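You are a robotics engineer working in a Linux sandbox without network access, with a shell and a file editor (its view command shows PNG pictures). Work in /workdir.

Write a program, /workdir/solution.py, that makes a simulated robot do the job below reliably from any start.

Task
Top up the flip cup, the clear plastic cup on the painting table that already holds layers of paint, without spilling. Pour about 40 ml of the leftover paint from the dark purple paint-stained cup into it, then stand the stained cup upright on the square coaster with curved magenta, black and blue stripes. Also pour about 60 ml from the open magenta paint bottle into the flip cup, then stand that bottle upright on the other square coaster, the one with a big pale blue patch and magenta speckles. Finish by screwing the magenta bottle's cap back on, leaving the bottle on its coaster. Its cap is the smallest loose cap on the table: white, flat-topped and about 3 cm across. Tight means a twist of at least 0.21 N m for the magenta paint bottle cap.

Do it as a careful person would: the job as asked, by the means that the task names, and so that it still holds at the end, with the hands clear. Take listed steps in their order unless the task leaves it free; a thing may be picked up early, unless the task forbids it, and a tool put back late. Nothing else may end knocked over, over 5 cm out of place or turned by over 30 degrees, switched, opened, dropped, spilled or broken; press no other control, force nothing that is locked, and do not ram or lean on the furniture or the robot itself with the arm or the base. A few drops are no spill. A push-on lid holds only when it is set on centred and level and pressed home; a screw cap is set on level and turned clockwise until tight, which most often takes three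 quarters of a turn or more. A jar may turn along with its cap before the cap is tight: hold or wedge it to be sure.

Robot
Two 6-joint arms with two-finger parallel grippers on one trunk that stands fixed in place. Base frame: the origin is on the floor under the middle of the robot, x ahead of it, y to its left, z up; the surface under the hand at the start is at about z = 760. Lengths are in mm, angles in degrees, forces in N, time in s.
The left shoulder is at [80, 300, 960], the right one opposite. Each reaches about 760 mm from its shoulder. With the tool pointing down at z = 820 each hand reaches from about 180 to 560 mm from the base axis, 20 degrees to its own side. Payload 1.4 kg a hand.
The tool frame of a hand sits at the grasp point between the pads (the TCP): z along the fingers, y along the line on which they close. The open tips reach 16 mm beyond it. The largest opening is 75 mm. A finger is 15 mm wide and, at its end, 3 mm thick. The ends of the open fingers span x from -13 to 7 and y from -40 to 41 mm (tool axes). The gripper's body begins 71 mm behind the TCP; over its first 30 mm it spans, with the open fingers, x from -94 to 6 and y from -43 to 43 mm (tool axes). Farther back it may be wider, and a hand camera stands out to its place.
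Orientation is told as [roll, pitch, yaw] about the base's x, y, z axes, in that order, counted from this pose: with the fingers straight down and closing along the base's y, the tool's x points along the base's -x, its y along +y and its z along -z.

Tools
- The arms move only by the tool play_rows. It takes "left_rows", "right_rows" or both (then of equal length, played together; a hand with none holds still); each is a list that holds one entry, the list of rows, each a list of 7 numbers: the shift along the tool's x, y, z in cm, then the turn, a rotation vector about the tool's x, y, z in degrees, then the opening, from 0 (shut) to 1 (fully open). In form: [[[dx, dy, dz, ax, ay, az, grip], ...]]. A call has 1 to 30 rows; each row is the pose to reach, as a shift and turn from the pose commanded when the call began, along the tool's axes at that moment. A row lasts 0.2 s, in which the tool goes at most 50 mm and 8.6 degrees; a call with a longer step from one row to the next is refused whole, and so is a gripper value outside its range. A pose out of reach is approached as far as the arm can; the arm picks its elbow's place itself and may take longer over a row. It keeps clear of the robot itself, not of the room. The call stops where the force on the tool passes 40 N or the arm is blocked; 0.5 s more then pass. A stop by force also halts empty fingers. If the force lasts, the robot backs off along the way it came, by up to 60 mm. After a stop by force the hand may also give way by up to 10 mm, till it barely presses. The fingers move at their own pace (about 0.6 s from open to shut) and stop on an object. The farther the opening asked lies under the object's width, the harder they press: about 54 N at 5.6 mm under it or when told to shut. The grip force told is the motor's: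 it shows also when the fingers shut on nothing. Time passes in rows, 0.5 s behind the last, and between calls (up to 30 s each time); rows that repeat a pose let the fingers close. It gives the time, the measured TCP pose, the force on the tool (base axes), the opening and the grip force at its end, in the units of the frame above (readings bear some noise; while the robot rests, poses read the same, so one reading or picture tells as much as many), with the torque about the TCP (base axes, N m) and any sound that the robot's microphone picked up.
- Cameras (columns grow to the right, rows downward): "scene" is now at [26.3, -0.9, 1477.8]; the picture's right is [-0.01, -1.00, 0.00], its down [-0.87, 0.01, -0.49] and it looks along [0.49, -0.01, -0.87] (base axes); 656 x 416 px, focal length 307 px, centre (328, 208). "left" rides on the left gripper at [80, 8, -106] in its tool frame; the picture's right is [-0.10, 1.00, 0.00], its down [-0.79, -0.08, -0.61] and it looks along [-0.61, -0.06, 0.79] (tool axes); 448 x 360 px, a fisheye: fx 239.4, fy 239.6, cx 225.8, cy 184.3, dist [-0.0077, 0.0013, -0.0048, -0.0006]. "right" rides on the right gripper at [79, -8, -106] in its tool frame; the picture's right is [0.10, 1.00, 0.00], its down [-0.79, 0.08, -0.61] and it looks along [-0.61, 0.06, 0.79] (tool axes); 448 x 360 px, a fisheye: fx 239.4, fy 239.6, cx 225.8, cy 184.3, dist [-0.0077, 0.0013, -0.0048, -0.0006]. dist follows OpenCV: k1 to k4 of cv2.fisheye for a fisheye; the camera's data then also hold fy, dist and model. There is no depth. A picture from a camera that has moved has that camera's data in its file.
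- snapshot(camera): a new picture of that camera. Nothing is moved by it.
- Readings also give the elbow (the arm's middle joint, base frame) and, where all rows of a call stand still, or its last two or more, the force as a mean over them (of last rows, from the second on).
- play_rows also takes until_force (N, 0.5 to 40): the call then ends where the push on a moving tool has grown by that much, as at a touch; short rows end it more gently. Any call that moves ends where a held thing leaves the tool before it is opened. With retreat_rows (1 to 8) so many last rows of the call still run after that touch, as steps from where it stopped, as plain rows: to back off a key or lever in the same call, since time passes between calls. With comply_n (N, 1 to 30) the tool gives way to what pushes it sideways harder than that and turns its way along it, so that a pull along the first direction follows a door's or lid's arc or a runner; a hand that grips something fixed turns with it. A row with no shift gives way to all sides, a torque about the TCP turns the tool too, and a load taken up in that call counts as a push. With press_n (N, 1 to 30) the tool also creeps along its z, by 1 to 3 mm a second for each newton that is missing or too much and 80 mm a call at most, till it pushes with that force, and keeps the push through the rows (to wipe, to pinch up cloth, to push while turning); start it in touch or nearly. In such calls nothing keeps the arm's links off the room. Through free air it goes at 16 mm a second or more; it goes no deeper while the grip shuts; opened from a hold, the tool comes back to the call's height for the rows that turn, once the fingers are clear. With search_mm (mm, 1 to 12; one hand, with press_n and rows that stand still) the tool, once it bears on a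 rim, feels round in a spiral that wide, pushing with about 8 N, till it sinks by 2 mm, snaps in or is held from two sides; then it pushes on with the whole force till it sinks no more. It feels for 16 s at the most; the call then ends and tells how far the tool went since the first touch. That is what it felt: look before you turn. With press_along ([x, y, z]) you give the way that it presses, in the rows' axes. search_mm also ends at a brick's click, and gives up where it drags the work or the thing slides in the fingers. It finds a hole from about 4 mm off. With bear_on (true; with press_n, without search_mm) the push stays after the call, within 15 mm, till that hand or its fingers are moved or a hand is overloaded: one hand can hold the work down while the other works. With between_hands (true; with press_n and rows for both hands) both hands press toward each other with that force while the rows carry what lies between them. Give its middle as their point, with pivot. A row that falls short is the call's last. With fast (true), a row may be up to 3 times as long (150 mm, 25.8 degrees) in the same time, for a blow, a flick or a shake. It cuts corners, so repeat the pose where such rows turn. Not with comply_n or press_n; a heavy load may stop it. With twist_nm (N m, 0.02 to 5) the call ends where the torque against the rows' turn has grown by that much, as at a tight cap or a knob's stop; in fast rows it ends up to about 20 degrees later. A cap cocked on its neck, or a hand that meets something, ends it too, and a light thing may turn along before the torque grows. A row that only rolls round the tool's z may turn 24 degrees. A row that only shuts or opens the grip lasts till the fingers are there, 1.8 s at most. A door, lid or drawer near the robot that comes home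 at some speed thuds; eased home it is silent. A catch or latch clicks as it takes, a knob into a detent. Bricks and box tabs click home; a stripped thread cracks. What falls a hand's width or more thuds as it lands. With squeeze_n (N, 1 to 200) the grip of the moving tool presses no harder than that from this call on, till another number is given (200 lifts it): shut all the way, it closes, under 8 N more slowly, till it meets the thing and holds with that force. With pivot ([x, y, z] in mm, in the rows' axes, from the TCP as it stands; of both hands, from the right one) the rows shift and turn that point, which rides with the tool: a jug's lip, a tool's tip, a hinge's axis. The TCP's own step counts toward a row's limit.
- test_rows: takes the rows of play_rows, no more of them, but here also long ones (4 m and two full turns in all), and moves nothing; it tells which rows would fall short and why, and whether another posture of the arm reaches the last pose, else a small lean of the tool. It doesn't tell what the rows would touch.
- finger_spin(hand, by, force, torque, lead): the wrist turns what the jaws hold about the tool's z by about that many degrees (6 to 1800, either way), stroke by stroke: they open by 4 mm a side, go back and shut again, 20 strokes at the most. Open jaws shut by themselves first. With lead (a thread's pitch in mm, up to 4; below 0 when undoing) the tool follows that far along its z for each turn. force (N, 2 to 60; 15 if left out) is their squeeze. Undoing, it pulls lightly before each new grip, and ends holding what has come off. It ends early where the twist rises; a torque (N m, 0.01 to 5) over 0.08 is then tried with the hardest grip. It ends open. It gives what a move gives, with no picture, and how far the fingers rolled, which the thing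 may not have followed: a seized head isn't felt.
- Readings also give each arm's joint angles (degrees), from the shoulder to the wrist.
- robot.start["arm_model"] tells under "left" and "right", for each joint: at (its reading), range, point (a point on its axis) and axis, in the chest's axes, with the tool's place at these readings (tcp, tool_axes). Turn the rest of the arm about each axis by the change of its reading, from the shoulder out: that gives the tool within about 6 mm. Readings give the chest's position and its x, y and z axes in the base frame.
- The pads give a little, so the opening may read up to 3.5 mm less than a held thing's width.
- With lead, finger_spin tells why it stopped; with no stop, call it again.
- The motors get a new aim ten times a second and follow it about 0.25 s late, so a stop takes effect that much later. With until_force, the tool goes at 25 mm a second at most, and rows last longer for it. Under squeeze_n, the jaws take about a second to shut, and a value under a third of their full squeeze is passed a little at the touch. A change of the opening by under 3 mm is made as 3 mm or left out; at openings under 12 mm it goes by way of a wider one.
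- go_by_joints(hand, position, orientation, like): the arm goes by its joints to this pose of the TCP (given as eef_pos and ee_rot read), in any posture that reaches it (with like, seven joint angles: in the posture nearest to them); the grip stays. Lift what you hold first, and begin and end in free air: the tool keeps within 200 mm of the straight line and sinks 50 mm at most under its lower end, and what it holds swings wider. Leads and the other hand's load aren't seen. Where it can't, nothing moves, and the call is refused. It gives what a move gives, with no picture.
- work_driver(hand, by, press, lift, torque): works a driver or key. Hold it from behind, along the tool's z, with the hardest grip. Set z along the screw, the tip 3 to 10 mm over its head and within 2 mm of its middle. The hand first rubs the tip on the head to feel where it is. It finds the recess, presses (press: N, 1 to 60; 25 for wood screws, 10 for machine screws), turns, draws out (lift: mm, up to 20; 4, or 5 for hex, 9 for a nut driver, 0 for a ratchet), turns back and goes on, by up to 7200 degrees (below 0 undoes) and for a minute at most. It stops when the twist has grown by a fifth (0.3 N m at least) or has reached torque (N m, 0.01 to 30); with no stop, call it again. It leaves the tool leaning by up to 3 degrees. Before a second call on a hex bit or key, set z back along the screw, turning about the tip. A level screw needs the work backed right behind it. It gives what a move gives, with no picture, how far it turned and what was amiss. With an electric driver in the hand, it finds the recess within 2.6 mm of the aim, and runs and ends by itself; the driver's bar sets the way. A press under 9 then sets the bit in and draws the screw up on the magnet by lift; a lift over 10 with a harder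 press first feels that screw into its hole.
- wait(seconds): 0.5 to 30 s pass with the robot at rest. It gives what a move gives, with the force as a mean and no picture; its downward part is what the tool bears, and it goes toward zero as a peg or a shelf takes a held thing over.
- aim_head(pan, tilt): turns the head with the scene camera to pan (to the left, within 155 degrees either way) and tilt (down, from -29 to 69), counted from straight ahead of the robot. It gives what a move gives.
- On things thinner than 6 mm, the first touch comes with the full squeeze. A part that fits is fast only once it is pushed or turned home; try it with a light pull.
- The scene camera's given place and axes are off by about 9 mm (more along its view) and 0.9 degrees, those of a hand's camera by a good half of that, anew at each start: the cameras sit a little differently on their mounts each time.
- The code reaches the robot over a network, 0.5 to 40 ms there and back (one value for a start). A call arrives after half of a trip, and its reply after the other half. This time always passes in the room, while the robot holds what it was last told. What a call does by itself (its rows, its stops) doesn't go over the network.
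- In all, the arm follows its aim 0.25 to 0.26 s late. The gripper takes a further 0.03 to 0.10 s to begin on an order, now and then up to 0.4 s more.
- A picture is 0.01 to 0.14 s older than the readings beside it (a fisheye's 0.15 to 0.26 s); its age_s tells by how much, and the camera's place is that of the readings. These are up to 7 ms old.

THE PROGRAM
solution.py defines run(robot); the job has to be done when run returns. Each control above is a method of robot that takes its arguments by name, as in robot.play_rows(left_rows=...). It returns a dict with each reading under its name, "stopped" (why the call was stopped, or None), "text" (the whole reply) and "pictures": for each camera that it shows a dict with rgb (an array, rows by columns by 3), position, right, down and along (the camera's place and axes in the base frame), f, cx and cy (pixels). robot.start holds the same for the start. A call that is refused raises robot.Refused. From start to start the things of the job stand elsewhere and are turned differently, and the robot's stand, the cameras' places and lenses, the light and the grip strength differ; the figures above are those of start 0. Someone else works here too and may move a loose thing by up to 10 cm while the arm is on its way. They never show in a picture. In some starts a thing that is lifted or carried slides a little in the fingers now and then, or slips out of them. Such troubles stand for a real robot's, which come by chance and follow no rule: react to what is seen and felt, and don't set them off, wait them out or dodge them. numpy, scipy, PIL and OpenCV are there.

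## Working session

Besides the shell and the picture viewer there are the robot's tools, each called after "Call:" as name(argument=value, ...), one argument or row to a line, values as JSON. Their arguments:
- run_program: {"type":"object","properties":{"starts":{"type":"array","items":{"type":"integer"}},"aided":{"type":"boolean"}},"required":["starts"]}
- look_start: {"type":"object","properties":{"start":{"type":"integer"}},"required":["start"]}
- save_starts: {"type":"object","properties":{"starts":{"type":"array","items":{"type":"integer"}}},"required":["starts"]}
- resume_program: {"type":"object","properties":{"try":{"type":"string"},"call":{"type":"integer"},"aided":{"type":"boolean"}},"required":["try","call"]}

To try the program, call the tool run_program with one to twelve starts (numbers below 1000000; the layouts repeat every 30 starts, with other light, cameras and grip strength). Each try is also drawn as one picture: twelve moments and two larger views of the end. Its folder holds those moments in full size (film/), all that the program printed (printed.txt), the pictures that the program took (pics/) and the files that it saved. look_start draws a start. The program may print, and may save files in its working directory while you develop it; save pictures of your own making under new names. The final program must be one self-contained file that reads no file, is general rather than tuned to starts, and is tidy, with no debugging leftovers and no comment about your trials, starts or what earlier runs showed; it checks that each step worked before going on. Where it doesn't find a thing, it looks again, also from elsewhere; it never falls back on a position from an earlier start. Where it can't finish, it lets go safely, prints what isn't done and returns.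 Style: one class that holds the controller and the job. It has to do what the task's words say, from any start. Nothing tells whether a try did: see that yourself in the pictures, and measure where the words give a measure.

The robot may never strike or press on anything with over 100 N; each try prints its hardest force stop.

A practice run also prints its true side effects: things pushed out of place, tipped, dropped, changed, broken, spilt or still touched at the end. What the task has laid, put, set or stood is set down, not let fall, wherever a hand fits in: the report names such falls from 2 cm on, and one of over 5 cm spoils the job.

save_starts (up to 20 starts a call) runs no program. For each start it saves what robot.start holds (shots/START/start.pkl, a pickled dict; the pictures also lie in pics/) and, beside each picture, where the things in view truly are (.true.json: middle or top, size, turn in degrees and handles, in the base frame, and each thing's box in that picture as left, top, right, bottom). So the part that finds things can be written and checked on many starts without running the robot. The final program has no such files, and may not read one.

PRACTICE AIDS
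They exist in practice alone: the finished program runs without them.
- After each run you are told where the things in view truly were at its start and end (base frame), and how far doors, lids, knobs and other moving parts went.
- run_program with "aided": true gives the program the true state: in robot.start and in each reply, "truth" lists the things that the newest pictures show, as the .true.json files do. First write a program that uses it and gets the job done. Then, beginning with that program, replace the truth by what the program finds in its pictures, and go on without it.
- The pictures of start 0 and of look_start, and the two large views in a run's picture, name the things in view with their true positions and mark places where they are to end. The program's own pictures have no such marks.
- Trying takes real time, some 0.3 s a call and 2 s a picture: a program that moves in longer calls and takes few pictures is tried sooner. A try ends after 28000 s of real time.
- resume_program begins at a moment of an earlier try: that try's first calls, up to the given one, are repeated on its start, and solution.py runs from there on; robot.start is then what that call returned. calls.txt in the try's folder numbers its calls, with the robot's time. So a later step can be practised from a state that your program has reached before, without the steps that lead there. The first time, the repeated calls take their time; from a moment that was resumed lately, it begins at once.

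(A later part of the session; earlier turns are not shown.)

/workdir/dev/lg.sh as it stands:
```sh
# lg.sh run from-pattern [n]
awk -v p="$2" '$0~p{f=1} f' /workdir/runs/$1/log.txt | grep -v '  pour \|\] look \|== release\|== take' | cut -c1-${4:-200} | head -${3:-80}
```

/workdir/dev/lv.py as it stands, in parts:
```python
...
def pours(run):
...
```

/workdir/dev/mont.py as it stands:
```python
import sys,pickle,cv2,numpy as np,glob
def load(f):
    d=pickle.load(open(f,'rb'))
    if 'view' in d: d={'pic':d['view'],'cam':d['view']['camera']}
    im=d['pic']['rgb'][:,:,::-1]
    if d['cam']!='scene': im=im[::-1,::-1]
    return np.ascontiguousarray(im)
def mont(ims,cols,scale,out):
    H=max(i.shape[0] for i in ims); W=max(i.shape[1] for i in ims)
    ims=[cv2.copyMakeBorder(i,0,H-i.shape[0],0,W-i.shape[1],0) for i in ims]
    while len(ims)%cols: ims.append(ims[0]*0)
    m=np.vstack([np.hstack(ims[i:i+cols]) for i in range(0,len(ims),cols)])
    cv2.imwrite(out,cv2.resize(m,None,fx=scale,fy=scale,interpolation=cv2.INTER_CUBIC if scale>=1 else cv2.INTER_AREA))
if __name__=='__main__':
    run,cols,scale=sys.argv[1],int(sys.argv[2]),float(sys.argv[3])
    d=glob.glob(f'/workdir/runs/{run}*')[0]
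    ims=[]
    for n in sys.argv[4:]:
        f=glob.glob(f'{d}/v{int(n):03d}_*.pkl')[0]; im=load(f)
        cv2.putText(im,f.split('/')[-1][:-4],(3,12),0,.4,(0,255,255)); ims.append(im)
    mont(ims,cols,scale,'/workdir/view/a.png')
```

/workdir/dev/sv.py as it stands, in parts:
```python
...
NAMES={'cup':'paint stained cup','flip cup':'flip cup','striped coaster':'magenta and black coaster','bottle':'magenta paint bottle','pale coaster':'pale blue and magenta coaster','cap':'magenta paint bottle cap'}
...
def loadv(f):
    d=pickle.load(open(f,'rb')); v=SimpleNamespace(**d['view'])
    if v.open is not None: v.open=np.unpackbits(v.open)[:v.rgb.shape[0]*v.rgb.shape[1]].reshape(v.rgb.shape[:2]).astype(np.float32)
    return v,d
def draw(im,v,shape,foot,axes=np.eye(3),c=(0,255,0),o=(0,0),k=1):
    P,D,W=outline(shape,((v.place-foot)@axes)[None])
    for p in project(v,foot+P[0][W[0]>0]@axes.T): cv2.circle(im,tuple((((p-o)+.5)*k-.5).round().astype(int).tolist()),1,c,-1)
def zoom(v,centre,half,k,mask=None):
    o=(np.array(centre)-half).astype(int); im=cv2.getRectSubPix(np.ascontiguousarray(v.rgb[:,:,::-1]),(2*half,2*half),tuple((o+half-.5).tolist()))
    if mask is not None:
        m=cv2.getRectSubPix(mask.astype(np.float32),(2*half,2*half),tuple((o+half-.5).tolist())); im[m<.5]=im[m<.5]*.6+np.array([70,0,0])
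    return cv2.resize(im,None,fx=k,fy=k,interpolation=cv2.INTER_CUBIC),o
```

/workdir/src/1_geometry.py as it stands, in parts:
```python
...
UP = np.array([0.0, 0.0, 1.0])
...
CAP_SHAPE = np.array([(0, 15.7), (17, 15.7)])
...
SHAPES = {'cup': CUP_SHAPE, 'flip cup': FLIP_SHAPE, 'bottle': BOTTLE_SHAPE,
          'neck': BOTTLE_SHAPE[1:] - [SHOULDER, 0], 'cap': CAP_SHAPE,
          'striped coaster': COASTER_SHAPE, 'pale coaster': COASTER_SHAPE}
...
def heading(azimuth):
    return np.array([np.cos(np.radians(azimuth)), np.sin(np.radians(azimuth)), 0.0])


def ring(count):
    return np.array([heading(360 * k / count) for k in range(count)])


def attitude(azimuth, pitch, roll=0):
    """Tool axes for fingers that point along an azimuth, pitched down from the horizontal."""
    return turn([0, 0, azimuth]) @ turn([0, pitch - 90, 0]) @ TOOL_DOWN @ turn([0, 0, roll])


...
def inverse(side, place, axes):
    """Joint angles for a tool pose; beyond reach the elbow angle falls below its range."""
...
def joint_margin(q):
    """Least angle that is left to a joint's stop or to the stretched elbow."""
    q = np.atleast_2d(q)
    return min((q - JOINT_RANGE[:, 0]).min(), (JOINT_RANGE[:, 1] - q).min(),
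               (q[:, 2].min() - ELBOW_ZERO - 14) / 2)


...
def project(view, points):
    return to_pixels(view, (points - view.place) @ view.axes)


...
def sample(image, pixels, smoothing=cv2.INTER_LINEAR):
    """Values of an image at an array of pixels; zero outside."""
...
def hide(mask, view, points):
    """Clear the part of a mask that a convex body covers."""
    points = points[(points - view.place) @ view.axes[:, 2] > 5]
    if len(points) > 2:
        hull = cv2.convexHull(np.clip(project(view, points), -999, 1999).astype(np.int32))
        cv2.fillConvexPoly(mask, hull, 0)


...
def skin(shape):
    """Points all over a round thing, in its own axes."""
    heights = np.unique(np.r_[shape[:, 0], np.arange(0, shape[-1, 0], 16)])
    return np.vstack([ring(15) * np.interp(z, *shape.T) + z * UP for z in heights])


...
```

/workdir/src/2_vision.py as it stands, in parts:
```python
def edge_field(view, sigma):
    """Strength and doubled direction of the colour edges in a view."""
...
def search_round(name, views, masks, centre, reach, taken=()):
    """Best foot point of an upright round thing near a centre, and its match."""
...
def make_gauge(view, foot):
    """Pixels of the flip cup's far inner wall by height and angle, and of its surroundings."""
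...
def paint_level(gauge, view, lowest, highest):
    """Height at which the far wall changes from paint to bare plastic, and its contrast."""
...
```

View /workdir/view/a.png

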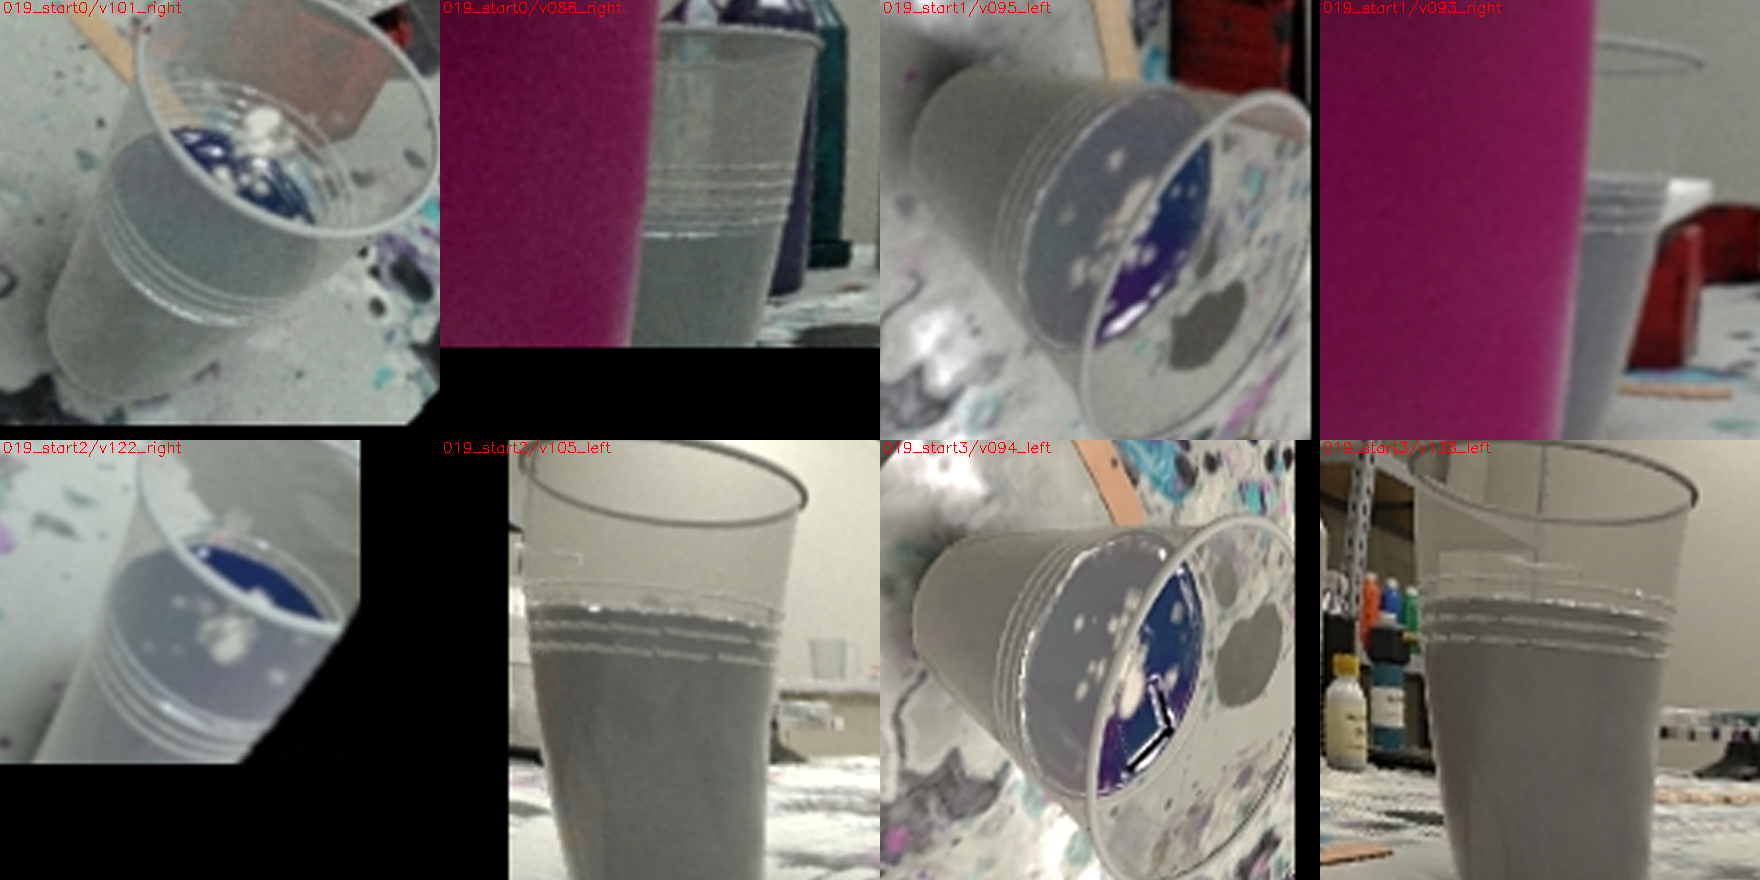

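```bash
cd /workdir/dev; export OMP_NUM_THREADS=1; cat > t34.py <<'E'
from lv import *
v,d=loadv(glob.glob('../runs/019_start0/v075*')[0])
for k in ('flip cup','magenta paint bottle'): print(d['T'][k])
for s in range(4):
  for k,(f,v0,V) in enumerate(pours(f'019_start{s}')):
    g=make_gauge(v0,f); out=[]
    for v in V:
        L=paint_level(g,v,55,100)[0]
        _,d=loadv(glob.glob(f'../runs/019_start{s}/v{v.n:03d}*')[0]); h,(p,a),w=[x for x in d['held'].values() if x[0]][0]
        out.append((v.t,v.tilt,d['T'][NAMES[h.name]]['tilt'],L))
        if v is V[-5]:
            A=a@h.axes; foot=p+a@h.foot; H,R=SHAPES[h.name][-1]; dn=-UP+A[:,2]*A[2,2]; dn/=np.linalg.norm(dn); lip=foot+A[:,2]*H+dn*R-f
    out=np.array(out); i=max(np.argmax(out[:,3]>out[0,3]+1),5)
    print(s,k,'lip',lip,' '.join(f'{t-out[i,0]:.1f}s:{a:.1f}/{b}:{l:.1f}' for t,a,b,l in out[i-3:i+16]))
E
python3 t34.py
```

```text
{'name': 'flip cup', 'centre': [590.0, -34.0, 822.0], 'size': [92.0, 89.0, 124.0], 'yaw': -175.0, 'tilt': 0, 'foot_top_z': [760.0, 884.0]}
{'name': 'magenta paint bottle', 'centre': [582.0, -119.0, 940.0], 'size': [58.0, 58.0, 170.0], 'yaw': -170.0, 'tilt': 100, 'foot_top_z': [885.0, 995.0]}
0 0 lip [  4.6   4.3 140.2] -2.7s:80.0/78.0:57.9 -1.8s:82.3/80.0:57.7 -1.0s:83.9/82.0:58.5 0.0s:86.0/84.0:60.8 1.0s:85.9/84.0:62.4 2.0s:85.9/84.0:63.8 3.1s:86.0/84.0:64.8 7.3s:60.7/59.0:65.0 9.3s:60.7/59.0:65.0 11.4s:60.7/59.0:65.1
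0 1 lip [  0.   -5.5 150. ] -2.8s:58.8/56.0:64.7 -1.9s:61.2/59.0:64.7 -0.9s:62.6/60.0:64.7 0.0s:64.8/62.0:64.7 1.0s:67.0/64.0:64.8 1.9s:69.1/67.0:64.8 2.9s:70.8/68.0:64.8 3.8s:72.9/70.0:64.7 4.8s:75.2/73.0:64.8 5.6s:76.7/74.0:64.8 6.5s:79.3/77.0:64.8 7.3s:80.9/78.0:64.8 8.2s:83.1/81.0:64.7 9.2s:85.1/82.0:64.8 10.2s:86.7/84.0:64.8 11.1s:89.2/87.0:64.6 11.9s:91.0/88.0:64.7 12.8s:92.8/90.0:64.7 13.8s:95.1/92.0:64.7
1 0 lip [  3.6   4.7 142. ] -2.9s:77.9/77.0:58.8 -1.9s:79.8/79.0:57.7 -0.7s:82.3/81.0:59.2 0.0s:83.9/83.0:60.2 1.2s:83.9/83.0:62.4 2.3s:84.0/83.0:63.2 3.4s:84.0/83.0:64.3 4.4s:84.0/83.0:64.7 5.5s:84.0/83.0:65.7 9.7s:60.4/60.0:65.9 11.8s:60.4/60.0:65.9 13.9s:60.3/60.0:66.0
1 1 lip [ -0.7  -5.7 155.2] -3.0s:84.9/84.0:64.2 -2.0s:87.1/87.0:64.2 -1.0s:88.9/88.0:64.2 0.0s:90.8/90.0:65.8 1.1s:90.8/90.0:67.5 2.2s:90.8/90.0:70.1 3.3s:90.8/90.0:70.3 4.4s:90.8/90.0:71.0 5.2s:92.2/92.0:72.2 6.3s:92.2/92.0:73.1 7.4s:92.2/92.0:75.1 8.5s:92.2/92.0:74.4 9.6s:92.2/92.0:75.6 10.3s:92.8/92.0:75.6 11.4s:92.8/92.0:74.1 12.2s:94.3/94.0:76.3 13.0s:95.1/95.0:78.0 17.9s:56.1/56.0:80.7 19.9s:56.0/56.0:80.8
2 0 lip [  3.5   3.6 143.7] -2.9s:74.0/76.0:57.0 -1.9s:76.0/78.0:56.8 -1.0s:78.0/80.0:57.2 0.0s:80.1/82.0:58.6 1.0s:80.1/82.0:61.2 2.1s:80.1/82.0:62.2 3.1s:80.1/82.0:62.6 4.2s:80.1/82.0:63.7 5.2s:80.1/82.0:63.7 6.3s:80.1/82.0:63.8 7.0s:80.9/83.0:64.5 11.0s:60.2/62.0:65.4 13.0s:60.2/62.0:65.5 15.0s:60.2/62.0:65.4
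2 1 lip [ -0.9  -6.3 155.5] -2.6s:83.5/83.0:67.2 -1.9s:84.9/84.0:67.2 -0.9s:86.7/86.0:67.2 0.0s:89.1/88.0:68.4 1.1s:89.1/88.0:70.8 2.1s:89.1/88.0:72.4 3.1s:89.1/88.0:73.3 4.2s:89.1/88.0:73.6 5.2s:89.1/88.0:75.0 6.3s:89.1/88.0:75.7 7.3s:89.1/88.0:76.3 8.3s:89.1/88.0:76.4 9.2s:90.0/89.0:76.6 9.9s:91.3/91.0:76.9 10.7s:91.8/91.0:78.6 15.2s:55.6/53.0:80.0 17.3s:55.5/53.0:80.1 19.3s:55.5/53.0:80.0
3 0 lip [  3.3   4.3 141.6] -2.9s:77.7/76.0:59.0 -1.8s:80.0/79.0:58.6 -0.8s:82.0/81.0:59.8 0.0s:83.2/82.0:61.0 1.1s:83.1/82.0:63.2 2.2s:83.1/82.0:63.7 3.3s:83.2/82.0:64.7 4.4s:83.2/82.0:65.0 5.5s:83.2/82.0:65.5 6.4s:84.0/83.0:66.2 10.4s:60.4/59.0:66.5 12.5s:60.4/59.0:66.5 14.6s:60.4/59.0:66.4
3 1 lip [  0.6  -5.7 156.7] -3.1s:88.7/85.0:68.6 -2.1s:91.0/87.0:68.6 -1.1s:92.9/89.0:69.2 0.0s:95.1/91.0:70.6 1.1s:95.1/91.0:73.6 2.2s:95.1/91.0:75.0 3.3s:95.1/91.0:76.0 4.4s:95.1/91.0:77.8 5.5s:95.1/91.0:78.7 6.6s:95.1/91.0:78.8 7.7s:95.5/92.0:78.8 8.5s:95.6/92.0:79.5 9.3s:97.0/93.0:80.0 10.4s:97.0/93.0:81.3 15.2s:55.9/52.0:82.8 17.3s:55.9/52.0:82.8 19.4s:55.9/52.0:82.8
```

```bash
cd /workdir/dev; export OMP_NUM_THREADS=1; cat > t35.py <<'E'
from sv import *
for pitch in (90,80,72,65):
  print('pitch',pitch)
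  for x in (330,400,473):
    print([ (x,y,[max(round(joint_margin(inverse('right',np.array([x,y,z]),attitude(a,pitch)))) for a in range(-40,120,10)) for z in (945,975)]) for y in (-115,-40,41)])
E
python3 t35.py; sh lg.sh 019_start1 'steady_bottle' 60 170
```

```text
pitch 90
[(330, -115, [18, 12]), (330, -40, [15, 8]), (330, 41, [7, 0])]
[(400, -115, [14, 7]), (400, -40, [7, -1]), (400, 41, [-15, -21])]
[(473, -115, [2, -7]), (473, -40, [-16, -23]), (473, 41, [-25, -31])]
pitch 80
[(330, -115, [28, 21]), (330, -40, [25, 18]), (330, 41, [16, 8])]
[(400, -115, [23, 17]), (400, -40, [18, 10]), (400, 41, [-7, -11])]
[(473, -115, [11, 3]), (473, -40, [-8, -12]), (473, 41, [-18, -22])]
pitch 72
[(330, -115, [38, 31]), (330, -40, [33, 29]), (330, 41, [23, 20])]
[(400, -115, [31, 28]), (400, -40, [25, 21]), (400, 41, [13, 7])]
[(473, -115, [20, 16]), (473, -40, [11, 5]), (473, 41, [-11, -14])]
pitch 65
[(330, -115, [43, 39]), (330, -40, [38, 35]), (330, 41, [29, 26])]
[(400, -115, [36, 33]), (400, -40, [30, 27]), (400, 41, [21, 17])]
[(473, -115, [26, 23]), (473, -40, [19, 15]), (473, 41, [5, -8])]
[286 359] == steady_bottle
[288 360]   held cap err [ 0.1 -0.7 -0.7] tilt 6.9 7 w 30.4
[288 360] search striped coaster [102] 10 [-9.4  3.7] 0.4
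[288 360] search striped coaster [102] 135 [-119.4  136.7] 0.59
[288 360] search pale coaster [102] 10 [-4.4  1.7] 0.63
[288 360] search pale coaster [102] 135 [-42.4  65.7] 0.66
[288 360] travel left [348.1  50.6 894.6] [ 40.  15. 108.  34.  86.  -5.]
[291 365]   held cap err [ 0.3 -1.  -0.3] tilt 6.7 7 w 30.4
[291 365] search bottle [103] 15 [ 1.5 -2.7] 0.85
[291 365] == reach_for left bottle -31
[291 365] travel left [350.   32.3 852. ] [ 48.  17. 155. -61. 104.   6.]
[299 374]   held cap err [-0.5 -1.4 -0.6] tilt 6.7 6 w 30.4
[299 374] search bottle [104] 15 [ 5.8 -4.8] 0.76
[305 383]   -> reach_for True 0s
[306 384] == seat_cap
[306 384] travel right [427.6 -16.9 987.1] [ 34.  41.  47.  80.  67. -62.]
[315 397]   held cap err [-0.4 -2.   0. ] tilt 0.2 1 w 30.4
[315 397]   hold cap match 0.15 dfoot [0. 0. 0.] rot [0. 0. 0.]
[315 397]   held cap err [-0.4 -2.   0. ] tilt 0.2 1 w 30.4
[315 397]   mouth [427.2 -13.5 937. ] [0. 0. 0.] [ 6.8 -2.8]
[322 404]   held cap err [ 0.1 -0.9 -0.3] tilt 0.3 1 w 30.4
[322 404]   hold cap match 0.13 dfoot [0. 0. 0.] rot [0. 0. 0.]
[322 404]   held cap err [ 0.1 -0.9 -0.3] tilt 0.3 1 w 30.4
[322 404]   mouth [427.2 -13.5 937. ] [0. 0. 0.] [ 6.8 -2.8]
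[325 425] >> play_rows None ['the right tool went since the first touch: [-1.1, -0.6, 0.8]']
[326 426] >> play_rows None ['right hand out of reach, approached as far as the arm can: row 3 (row 3: the arm would meet the other arm; short by 5.0 mm and 3.0 degrees)'
[335 437]   held cap err [ 0.2 -1.3 -0.7] tilt 0.4 1 w 30.4
[335 437]   hold cap match 0.14 dfoot [0. 0. 0.] rot [0. 0. 0.]
[335 437]   held cap err [ 0.2 -1.3 -0.7] tilt 0.4 1 w 30.4
[335 437]   mouth [427.2 -13.5 937. ] [0. 0. 0.] [ 5.8 -3.8]
[339 441]   held cap err [ 0.  -1.  -0.2] tilt 0.1 1 w 30.4
[339 441]   hold cap match 0.02 dfoot [0. 0. 0.] rot [0. 0. 0.]
[339 441]   held cap err [ 0.  -1.  -0.2] tilt 0.1 1 w 30.4
[339 441]   mouth [427.2 -13.5 937. ] [0. 0. 0.] [ 5.8 -3.8]
[345 463] >> play_rows None ['the right tool went since the first touch: [1.0, 1.8, 0.2]']
[354 474]   held cap err [ 0.8 -0.6 -1.5] tilt 3.1 2 w 30.6
[354 474]   hold cap match 0.26 dfoot [0. 0. 0.] rot [0. 0. 0.]
[354 474]   held cap err [ 0.8 -0.6 -1.5] tilt 3.1 2 w 30.6
[354 474]   mouth [427.2 -13.5 937. ] [0. 0. 0.] [ 5.8 -4.8]
[359 478]   held cap err [ 0.5 -0.6 -0.7] tilt 0.2 2 w 30.6
[359 478]   hold cap match 0.02 dfoot [0. 0. 0.] rot [0. 0. 0.]
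[359 478]   held cap err [ 0.5 -0.6 -0.7] tilt 0.2 2 w 30.6
[359 478]   mouth [427.2 -13.5 937. ] [0. 0. 0.] [ 5.8 -4.8]
[365 501] >> play_rows None ['the right tool went since the first touch: [0.6, 1.4, -0.1]']
[366 504] >> play_rows stopped in row 14 (right hand): the arm was blocked; the commanded pose is now the measured one ['stops so far: 1', 'stopped in row 14 (right hand)
[367 506] >> wait None ['stops so far: 1']
[368 509] >> play_rows None ['stops so far: 1']
[369 511] >> play_rows None ['stops so far: 1']
[370 512] >> play_rows None ['stops so far: 1']
[371 513] >> wait None ['stops so far: 1']
[372 513]   held cap err [-0.   0.6 -4. ] tilt 0.0 18 w 31.5
[372 513]   hold cap match 0.47 dfoot [0. 0. 0.] rot [0. 0. 0.]
[372 513]   held cap err [-0.   0.6 -4. ] tilt 0.0 18 w 31.5
[372 513]   mouth [427.2 -13.5 937. ] [0. 0. 0.] [ -1.2 -12.8]
[373 515] >> play_rows None ['stops so far: 1']
[374 516] >> wait None ['stops so far: 1']
[375 516]   held cap err [ 0.5  0.2 -4. ] tilt 0.0 18 w 31.5
[375 516]   hold cap match 0.0 dfoot [0. 0. 0.] rot [0. 0. 0.]
[375 516]   held cap err [ 0.5  0.2 -4. ] tilt 0.0 18 w 31.5
[375 516]   mouth [427.2 -13.5 937. ] [0. 0. 0.] [ -1.2 -12.8]
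```

```bash
cd /workdir/dev; sh lg.sh 019_start0 'seat_cap' 50 190; sh lg.sh 019_start2 'seat_cap' 40 190
```

```text
[289 369] == seat_cap
[289 369] travel right [449.2   0.4 990.5] [ 35.  42.  44.  71.  75. -34.]
[296 379]   held cap err [-0.7 -1.6 -0.2] tilt 0.5 0 w 30.4
[296 379]   hold cap match 0.27 dfoot [0. 0. 0.] rot [0. 0. 0.]
[296 379]   held cap err [-0.7 -1.6 -0.2] tilt 0.5 0 w 30.4
[296 379]   mouth [438.    1.4 937. ] [-11.8  -0.9   0. ] [-0.2 -1.3]
[300 383]   held cap err [-0.6 -0.5 -0.3] tilt 0.1 0 w 30.4
[300 383]   hold cap match 0.31 dfoot [0. 0. 0.] rot [0. 0. 0.]
[300 383]   held cap err [-0.6 -0.5 -0.3] tilt 0.1 0 w 30.4
[300 383]   mouth [437.3   0.5 937. ] [-0.7 -0.9  0. ] [-0.9 -2.2]
[302 404] >> play_rows None ['the right tool went since the first touch: [0.5, 0.5, 1.1]']
[311 418]   held cap err [-0.5 -0.9 -1.1] tilt 5.5 5 w 30.4
[311 418]   hold cap match 0.33 dfoot [0. 0. 0.] rot [0. 0. 0.]
[311 418]   held cap err [-0.5 -0.9 -1.1] tilt 5.5 5 w 30.4
[311 418]   mouth [436.3   2.2 937. ] [-1.1  1.8  0. ] [0.1 1.6]
[318 425]   held cap err [-0.1 -1.3 -0.3] tilt 2.4 6 w 30.4
[318 425]   hold cap match 0.45 dfoot [0. 0. 0.] rot [0. 0. 0.]
[318 425]   held cap err [-0.1 -1.3 -0.3] tilt 2.4 6 w 30.4
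[318 425]   mouth [437.   -0.1 937. ] [ 0.7 -2.3  0. ] [-0.2 -1.8]
[324 448] >> play_rows None ['the right tool went since the first touch: [-1.6, 0.2, 0.1]']
[325 450] >> play_rows None ['right hand out of reach, approached as far as the arm can: row 5 (row 5: the arm would meet the other arm; short by 12.0 mm and 2.0 degrees)']
[334 463]   held cap err [-0.2 -1.2 -1.4] tilt 0.2 8 w 30.4
[334 463]   hold cap match 0.0 dfoot [0. 0. 0.] rot [0. 0. 0.]
[334 463]   held cap err [-0.2 -1.2 -1.4] tilt 0.2 8 w 30.4
[334 463]   mouth [431.5  -3.  937. ] [-5.5 -2.9  0. ] [-2.7 -1.7]
[338 467]   held cap err [ 0.2 -0.9 -1. ] tilt 0.2 8 w 30.4
[338 467]   hold cap match 0.03 dfoot [0. 0. 0.] rot [0. 0. 0.]
[338 467]   held cap err [ 0.2 -0.9 -1. ] tilt 0.2 8 w 30.4
[338 467]   mouth [433.   -1.2 937. ] [1.5 1.8 0. ] [-2.2  0.2]
[344 492] >> play_rows None ['the right tool went since the first touch: [1.1, -0.9, -3.8]']
[345 495] >> play_rows None ['right hand out of reach, approached as far as the arm can: row 13 (row 13: the arm would meet the other arm; short by 10.0 mm and 1.0 degrees)']
[354 510]   held cap err [ 0.3 -0.5 -1.8] tilt 0.5 1 w 30.4
[354 510]   hold cap match 0.35 dfoot [0. 0. 0.] rot [0. 0. 0.]
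[354 510]   held cap err [ 0.3 -0.5 -1.8] tilt 0.5 1 w 30.4
[354 510]   mouth [433.4  -0.  937. ] [0.4 1.2 0. ] [-0.8  1.3]
[361 516]   held cap err [-0.5 -0.5 -1.8] tilt 0.2 2 w 30.4
[361 516]   hold cap match 0.4 dfoot [0. 0. 0.] rot [0. 0. 0.]
[361 516]   held cap err [-0.5 -0.5 -1.8] tilt 0.2 2 w 30.4
[361 516]   mouth [433.4  -2.  937. ] [ 0.  -1.9  0. ] [-1.8 -0.6]
[364 537] >> play_rows None ["right hand out of reach, approached as far as the arm can: row 5 (row 5: the arm would meet the robot's body; short by 0.0 mm and 0.0 degrees)", 'the right tool
[366 540]   -> seat_cap [436.7   0.7 923.8] 5s
[366 540] == screw
[367 544] >> play_rows None ['right hand out of reach, approached as far as the arm can: row 15 (row 15: the arm would meet the other arm; short by 0.0 mm and 5.0 degrees)']
[368 545]   swivel -8 50.8 True [-0.8 -0.6 -1.5] [-2.4, -2.6, 10.1] [-0.09, 0.03, 0.08] 30.4
[371 551]   swivel 72 -48.9 False [  7.4   6.2 -15.7] [-1.7, 0.4, 1.6] [-0.03, 0.1, -0.27] 43.2
[377 560] >> play_rows stopped in row 16 (right hand): the torque grew by the amount asked; the commanded pose is now the measured one ['right hand out of reach, approached as far as the arm
[378 562]   swivel -8 55.5 True [-5.4 -7.4 -1.4] [0.5, -0.2, 0.1] [-0.03, 0.03, 0.12] 30.4
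[381 568]   swivel 72 -55.5 False [-1.   2.7 -1.3] [-2.6, -1.8, -1.0] [0.01, 0.0, -0.03] 43.6
[384 575] >> play_rows None ['right hand out of reach, approached as far as the arm can: row 13 (row 13: the arm would meet the other arm; short by 0.0 mm and 4.0 degrees)']
[385 576]   swivel -8 48.9 True [ 4.  -2.6 -0.7] [-2.2, -2.8, 0.0] [0.04, -0.07, 0.08] 29.4
[313 391] == seat_cap
[313 391] travel right [368.3 -40.4 986.4] [ 37.  23.  76.  67.  68. -56.]
[318 401]   held cap err [-0.9 -1.3  1.2] tilt 0.2 1 w 30.6
[318 401]   hold cap match 0.0 dfoot [0. 0. 0.] rot [0. 0. 0.]
[318 401]   held cap err [-0.9 -1.3  1.2] tilt 0.2 1 w 30.6
[318 401]   mouth [364.3 -46.  937. ] [ -3.5 -11.    0. ] [  0.4 -11.5]
[322 404]   held cap err [ 0.1 -1.5  0.3] tilt 0.2 1 w 30.6
[322 404]   hold cap match 0.0 dfoot [0. 0. 0.] rot [0. 0. 0.]
[322 404]   held cap err [ 0.1 -1.5  0.3] tilt 0.2 1 w 30.6
[322 404]   mouth [364.3 -46.  937. ] [0. 0. 0.] [  0.4 -11.5]
[326 425] >> play_rows None ['the right tool went since the first touch: [-1.2, 3.0, -1.7]']
[333 435]   held cap err [-0.3 -0.7 -0.8] tilt 0.2 1 w 30.6
[333 435]   hold cap match 0.0 dfoot [0. 0. 0.] rot [0. 0. 0.]
[333 435]   held cap err [-0.3 -0.7 -0.8] tilt 0.2 1 w 30.6
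[333 435]   mouth [351.3 -48.5 937. ] [-13.   -2.5   0. ] [-6.6 -8. ]
[337 439]   held cap err [-0.4 -0.4 -0.6] tilt 0.2 1 w 30.6
[337 439]   hold cap match 0.0 dfoot [0. 0. 0.] rot [0. 0. 0.]
[337 439]   held cap err [-0.4 -0.4 -0.6] tilt 0.2 1 w 30.6
[337 439]   mouth [348.6 -52.7 937. ] [-2.6 -4.1  0. ] [-10.2 -12.2]
[340 460] >> play_rows None ['the right tool went since the first touch: [-0.2, 3.4, -3.0]']
[349 475]   held cap err [-0.1 -0.5 -0.2] tilt 1.0 2 w 30.6
[349 475]   hold cap match 0.51 dfoot [-19.9   0.   -5.6] rot [ 0.  12.9  0. ]
[349 475]   held cap err [-1.9 16.9 13.2] tilt 12.5 2 w 30.6
[349 475]   mouth [348.6 -52.7 937. ] [0. 0. 0.] [-12.2 -15.2]
[356 483]   held cap err [-2.5 14.4 15.7] tilt 1.5 15 w 30.6
[356 483]   hold cap match 0.26 dfoot [0. 0. 0.] rot [0. 0. 0.]
[356 483]   held cap err [-2.5 14.4 15.7] tilt 1.5 15 w 30.6
[356 483]   mouth [348.6 -52.7 937. ] [0. 0. 0.] [-12.2 -15.2]
[362 499] >> play_rows None ['the right tool went since the first touch: [-18.4, -19.6, -97.0]']
[363 500] >> play_rows stopped in row 7 (right hand): the force on the tool passed its limit at 40 N (the readings are from after the stop); the commanded pose is now the measured one ['stop
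[364 502] >> wait None ['stops so far: 1, the hardest at 40 N']
[365 503] >> play_rows None ['stops so far: 1, the hardest at 40 N']
[366 508] >> play_rows None ['stops so far: 1, the hardest at 40 N']
[367 508] >> play_rows None ['stops so far: 1, the hardest at 40 N']
[368 509] >> wait None ['stops so far: 1, the hardest at 40 N']
[369 509]   held cap err [-1.1 13.5 16.7] tilt 0.5 15 w 30.6
[369 509]   hold cap match 0.32 dfoot [0. 0. 0.] rot [0. 0. 0.]
[369 509]   held cap err [-1.1 13.5 16.7] tilt 0.5 15 w 30.6
[369 509]   mouth [348.6 -52.7 937. ] [0. 0. 0.] [-17.2 -22.2]
[370 511] >> play_rows None ['stops so far: 1, the hardest at 40 N']
```

```bash
cd /workdir/dev; export OMP_NUM_THREADS=1; cat > t31.py <<'E'
from sv import *
ims=[]
for s,ns in ((0,(98,99,101,105)),(1,(105,106)),(3,(117,118))):
  for n in ns:
    v,d=loadv(glob.glob(f'../runs/019_start{s}/v{n:03d}*')[0]); h,(p,a),w=d['held']['right']
    im,o=zoom(v,(226,150),56,4)
    ims.append(np.ascontiguousarray(im[::-1,::-1])); print(s,n,v.registered,getattr(v,'support',0),p+a@h.foot,d['T']['magenta paint bottle']['centre'],d['T']['magenta paint bottle']['tilt'],d['T']['magenta paint bottle cap']['centre'])
mont(ims,4,1,'../view/a.png')
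E
python3 t31.py
```

```text
0 98 True (np.int64(29), 34) [449.4   0.  959.3] [444.0, -1.0, 852.0] 0 [456.0, -2.0, 968.0]
0 99 True (np.int64(26), 29) [438.6   1.2 945.2] [444.0, -1.0, 852.0] 0 [445.0, -2.0, 954.0]
0 101 True (np.int64(23), 28) [439.4   3.6 942.2] [443.0, -2.0, 852.0] 0 [445.0, 1.0, 951.0]
0 105 True (np.int64(26), 33) [434.8   0.2 946.7] [441.0, -5.0, 852.0] 1 [441.0, -3.0, 957.0]
1 105 True (np.int64(31), 40) [429.  -14.7 961.5] [423.0, -12.0, 852.0] 0 [432.0, -14.0, 970.0]
1 106 True (np.int64(33), 39) [428.5 -12.7 946.2] [423.0, -12.0, 852.0] 0 [431.0, -13.0, 955.0]
3 117 True (np.int64(23), 27) [358.8 -53.  958. ] [360.0, -43.0, 852.0] 0 [360.0, -48.0, 967.0]
3 118 True (np.int64(24), 26) [359.6 -58.3 945.2] [360.0, -43.0, 852.0] 0 [361.0, -53.0, 954.0]
```

View /workdir/view/a.png

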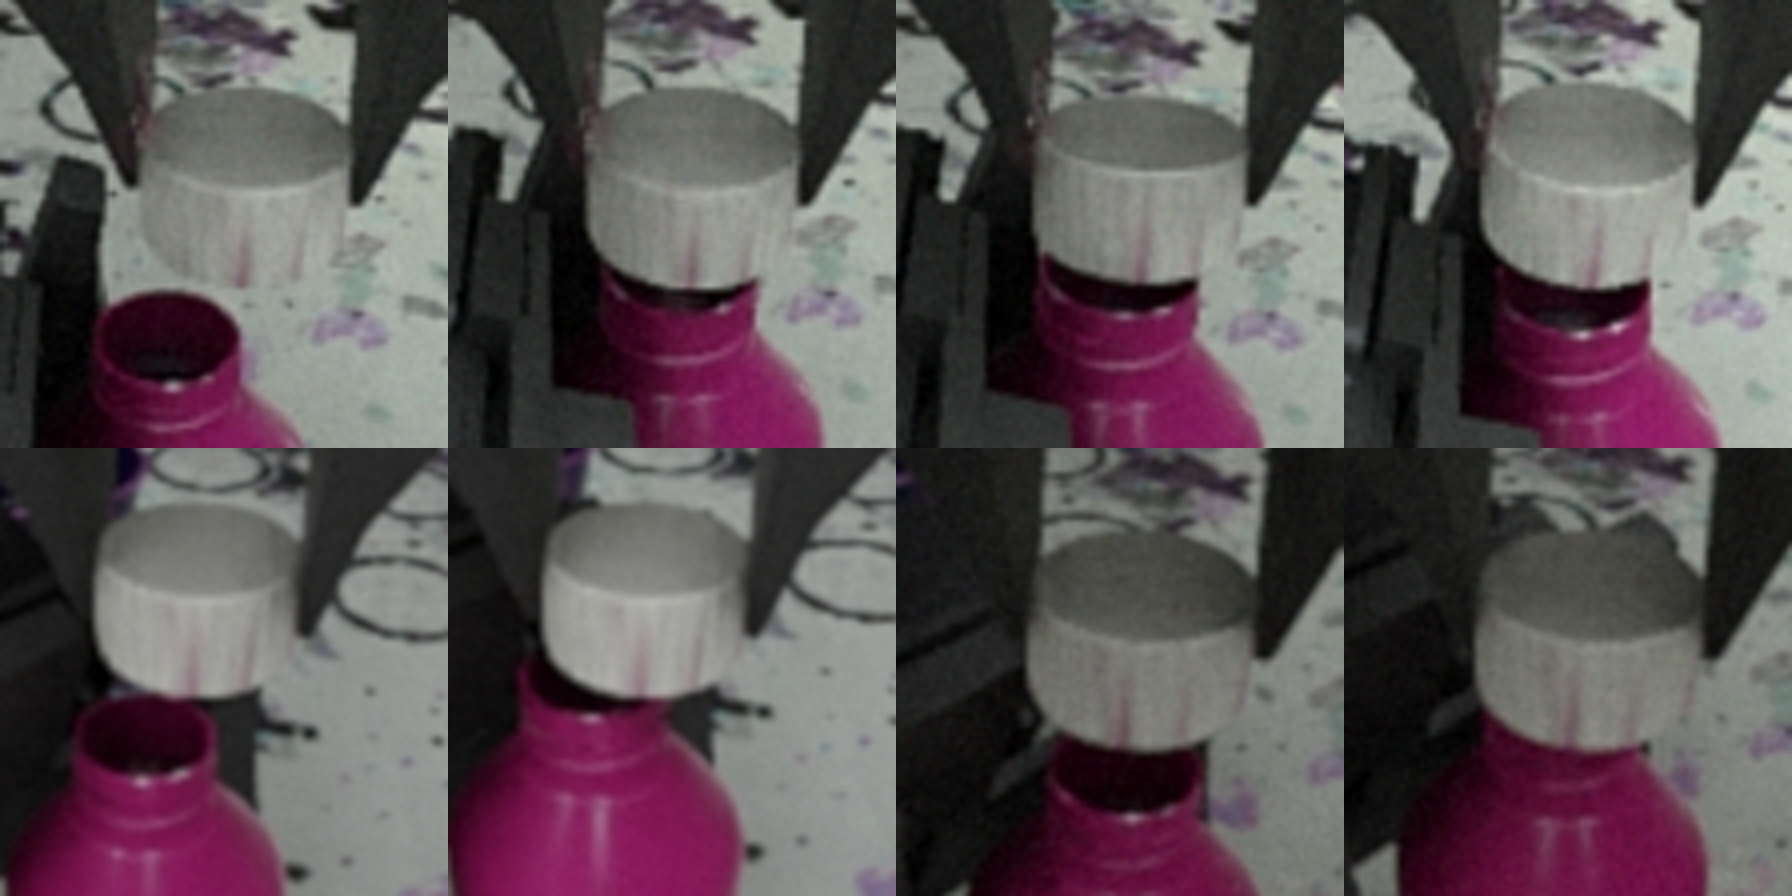

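```bash
cd /workdir/dev; export OMP_NUM_THREADS=1; cat > t36.py <<'E'
from sv import *
# neck profile from close views: fit on magenta-only edges
ims=[]
for s,n in ((0,98),(1,105),(3,117),(2,106)):
    v,d=loadv(glob.glob(f'../runs/019_start{s}/v{n:03d}*')[0]); h,(p,a),w=d['held']['right']
    im,o=zoom(v,(226,120),56,8)
    rg=v.rgb[...,0].astype(np.float32)-v.rgb[...,1]
    import copy; u=copy.copy(v); u.edges={}; m=np.clip(rg*2,0,255); u.rgb=np.dstack([m]*3).astype(np.uint8)
    mask=np.ones(rg.shape,np.float32); hide(mask,v,p+a@h.foot+skin(CAP_SHAPE)*1.1@(a@h.axes).T)
    g=d['things']['bottle']+127*UP
    foot,mm=search_round('neck',[v],[mask],g,15)
    T=np.array(d['T']['magenta paint bottle']['centre']); C=np.array(d['T']['magenta paint bottle cap']['centre'])
    print(s,mm,'rel est',foot-(p+a@h.foot),'rel true',T+[0,0,42]-C+[0,0,8.5],'view',(foot-v.place))
    draw(im,v,SHAPES['neck'],foot,np.eye(3),(0,255,0),o,8); draw(im,v,CAP_SHAPE,p+a@h.foot,a@h.axes,(0,255,255),o,8)
    ims.append(np.ascontiguousarray(im[::-1,::-1]))
mont(ims,2,.85,'../view/a.png')
E
python3 t36.py
```

```text
0 0.6516310570421373 rel est [-11.6   3.8 -65.3] rel true [-12.    1.  -65.5] view [  21.5  120.3 -153.9]
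1 0.8026834165809403 rel est [-10.3   5.4 -67.5] rel true [ -9.    2.  -67.5] view [ -34.3  129.7 -153.3]
3 0.7381033702835698 rel est [  0.9   7.7 -64. ] rel true [  0.    5.  -64.5] view [  31.5  115.  -146.2]
2 0.7668269151300633 rel est [ -4.5   3.7 -62.7] rel true [ -5.   -1.  -61.5] view [ -21.1  131.4 -149.5]
```

View /workdir/view/a.png

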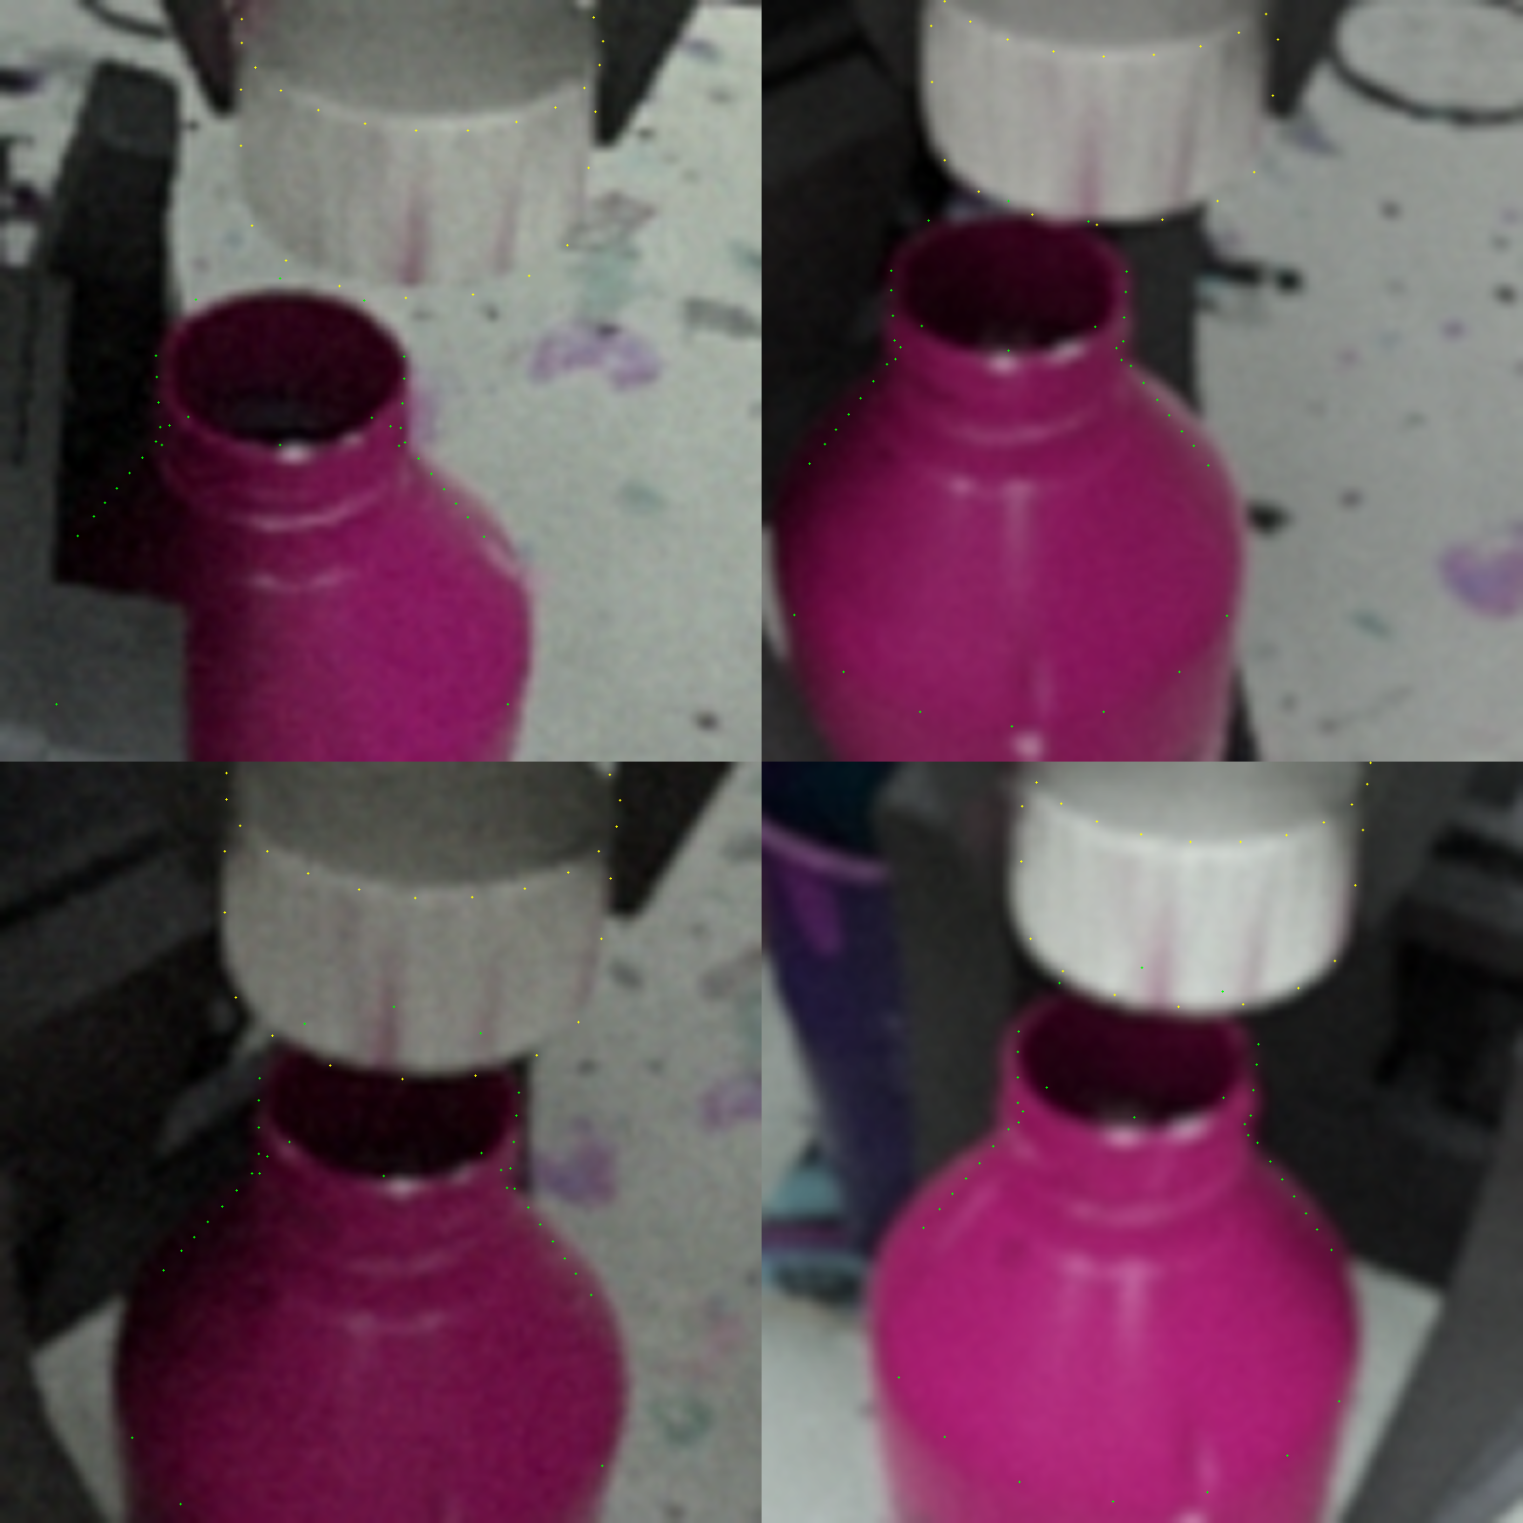

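```bash
cd /workdir/dev; export OMP_NUM_THREADS=1; cat > t37.py <<'E'
from sv import *
from scipy.optimize import minimize
ims=[]
def ringscore(v,mask,c,r,a0,a1,sig=0.7):
    az=np.degrees(np.arctan2(*(v.place-c)[1::-1])); H=np.array([heading(az+a) for a in np.linspace(a0,a1,25)])
    p=project(v,c+H*r); x,y=(project(v,c+H*r+np.cross(UP,H))-p).T
    n=np.c_[y*y-x*x,-2*x*y]/(x*x+y*y)[:,None]; w=sample(mask,p)
    return ((sample(edge_field(v,sig),p)*n).sum(1)*w).sum()/25
for s,n in ((0,98),(1,105),(3,117),(2,106)):
    v,d=loadv(glob.glob(f'../runs/019_start{s}/v{n:03d}*')[0]); h,(p,a),w=d['held']['right']
    im,o=zoom(v,(226,110),56,8)
    mask=np.ones(v.rgb.shape[:2],np.float32); hide(mask,v,p+a@h.foot+skin(CAP_SHAPE)*1.1@(a@h.axes).T)
    g=search_round('neck',[v],[mask],d['things']['bottle']+127*UP,15)[0]+43*UP
    u=(g-v.place)*[1,1,0]; u/=np.linalg.norm(u)
    f=lambda x,s:-(ringscore(v,mask,np.r_[x[:2],937],x[2],-80,80,s)+ringscore(v,mask,np.r_[x[:2],937],x[3],80,280,s))
    x=np.r_[(g-3*u)[:2],11.3,12.5]
    for sg in (1,.7): x=minimize(f,x,args=(sg,),method='Nelder-Mead',options=dict(initial_simplex=x+np.vstack([np.zeros(4),np.eye(4)*.5]))).x
    c=np.r_[x[:2],937]
    T=np.array(d['T']['magenta paint bottle']['centre']); C=np.array(d['T']['magenta paint bottle cap']['centre'])
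    print(s,x[2:],round(f(x,.7),2),'rel est',c-(p+a@h.foot),'rel true',T+[0,0,85]-C+[0,0,8.5])
    SH=np.array([(0,28.5),(120,28.5),(128,27.7),(136,25),(144,20),(152,13.5),(156,12.3),(170,12.5)])
    for z in (110,120,125,130,135,140,145,150,155,160,170):
        r=np.interp(z,*SH.T); P=project(v,c+(z-170)*UP+ring(120)*r)
        cv2.polylines(im,[(((P-o)+.5)*8-.5).round().astype(np.int32)],True,(0,255,0) if z%10==0 else (255,200,0),1)
    ims.append(np.ascontiguousarray(im[::-1,::-1]))
mont(ims,2,.8,'../view/a.png')
E
python3 t37.py
```

```text
0 [11.1 11.2] -3.69 rel est [-11.4   2.2 -22.3] rel true [-12.    1.  -22.5]
1 [10.5 10.8] -3.04 rel est [ -9.7   3.1 -24.5] rel true [ -9.    2.  -24.5]
3 [11.  12.4] -1.94 rel est [  1.    5.8 -21. ] rel true [  0.    5.  -21.5]
2 [10.3 11. ] -3.07 rel est [ -4.8  -0.1 -19.7] rel true [ -5.   -1.  -18.5]
```

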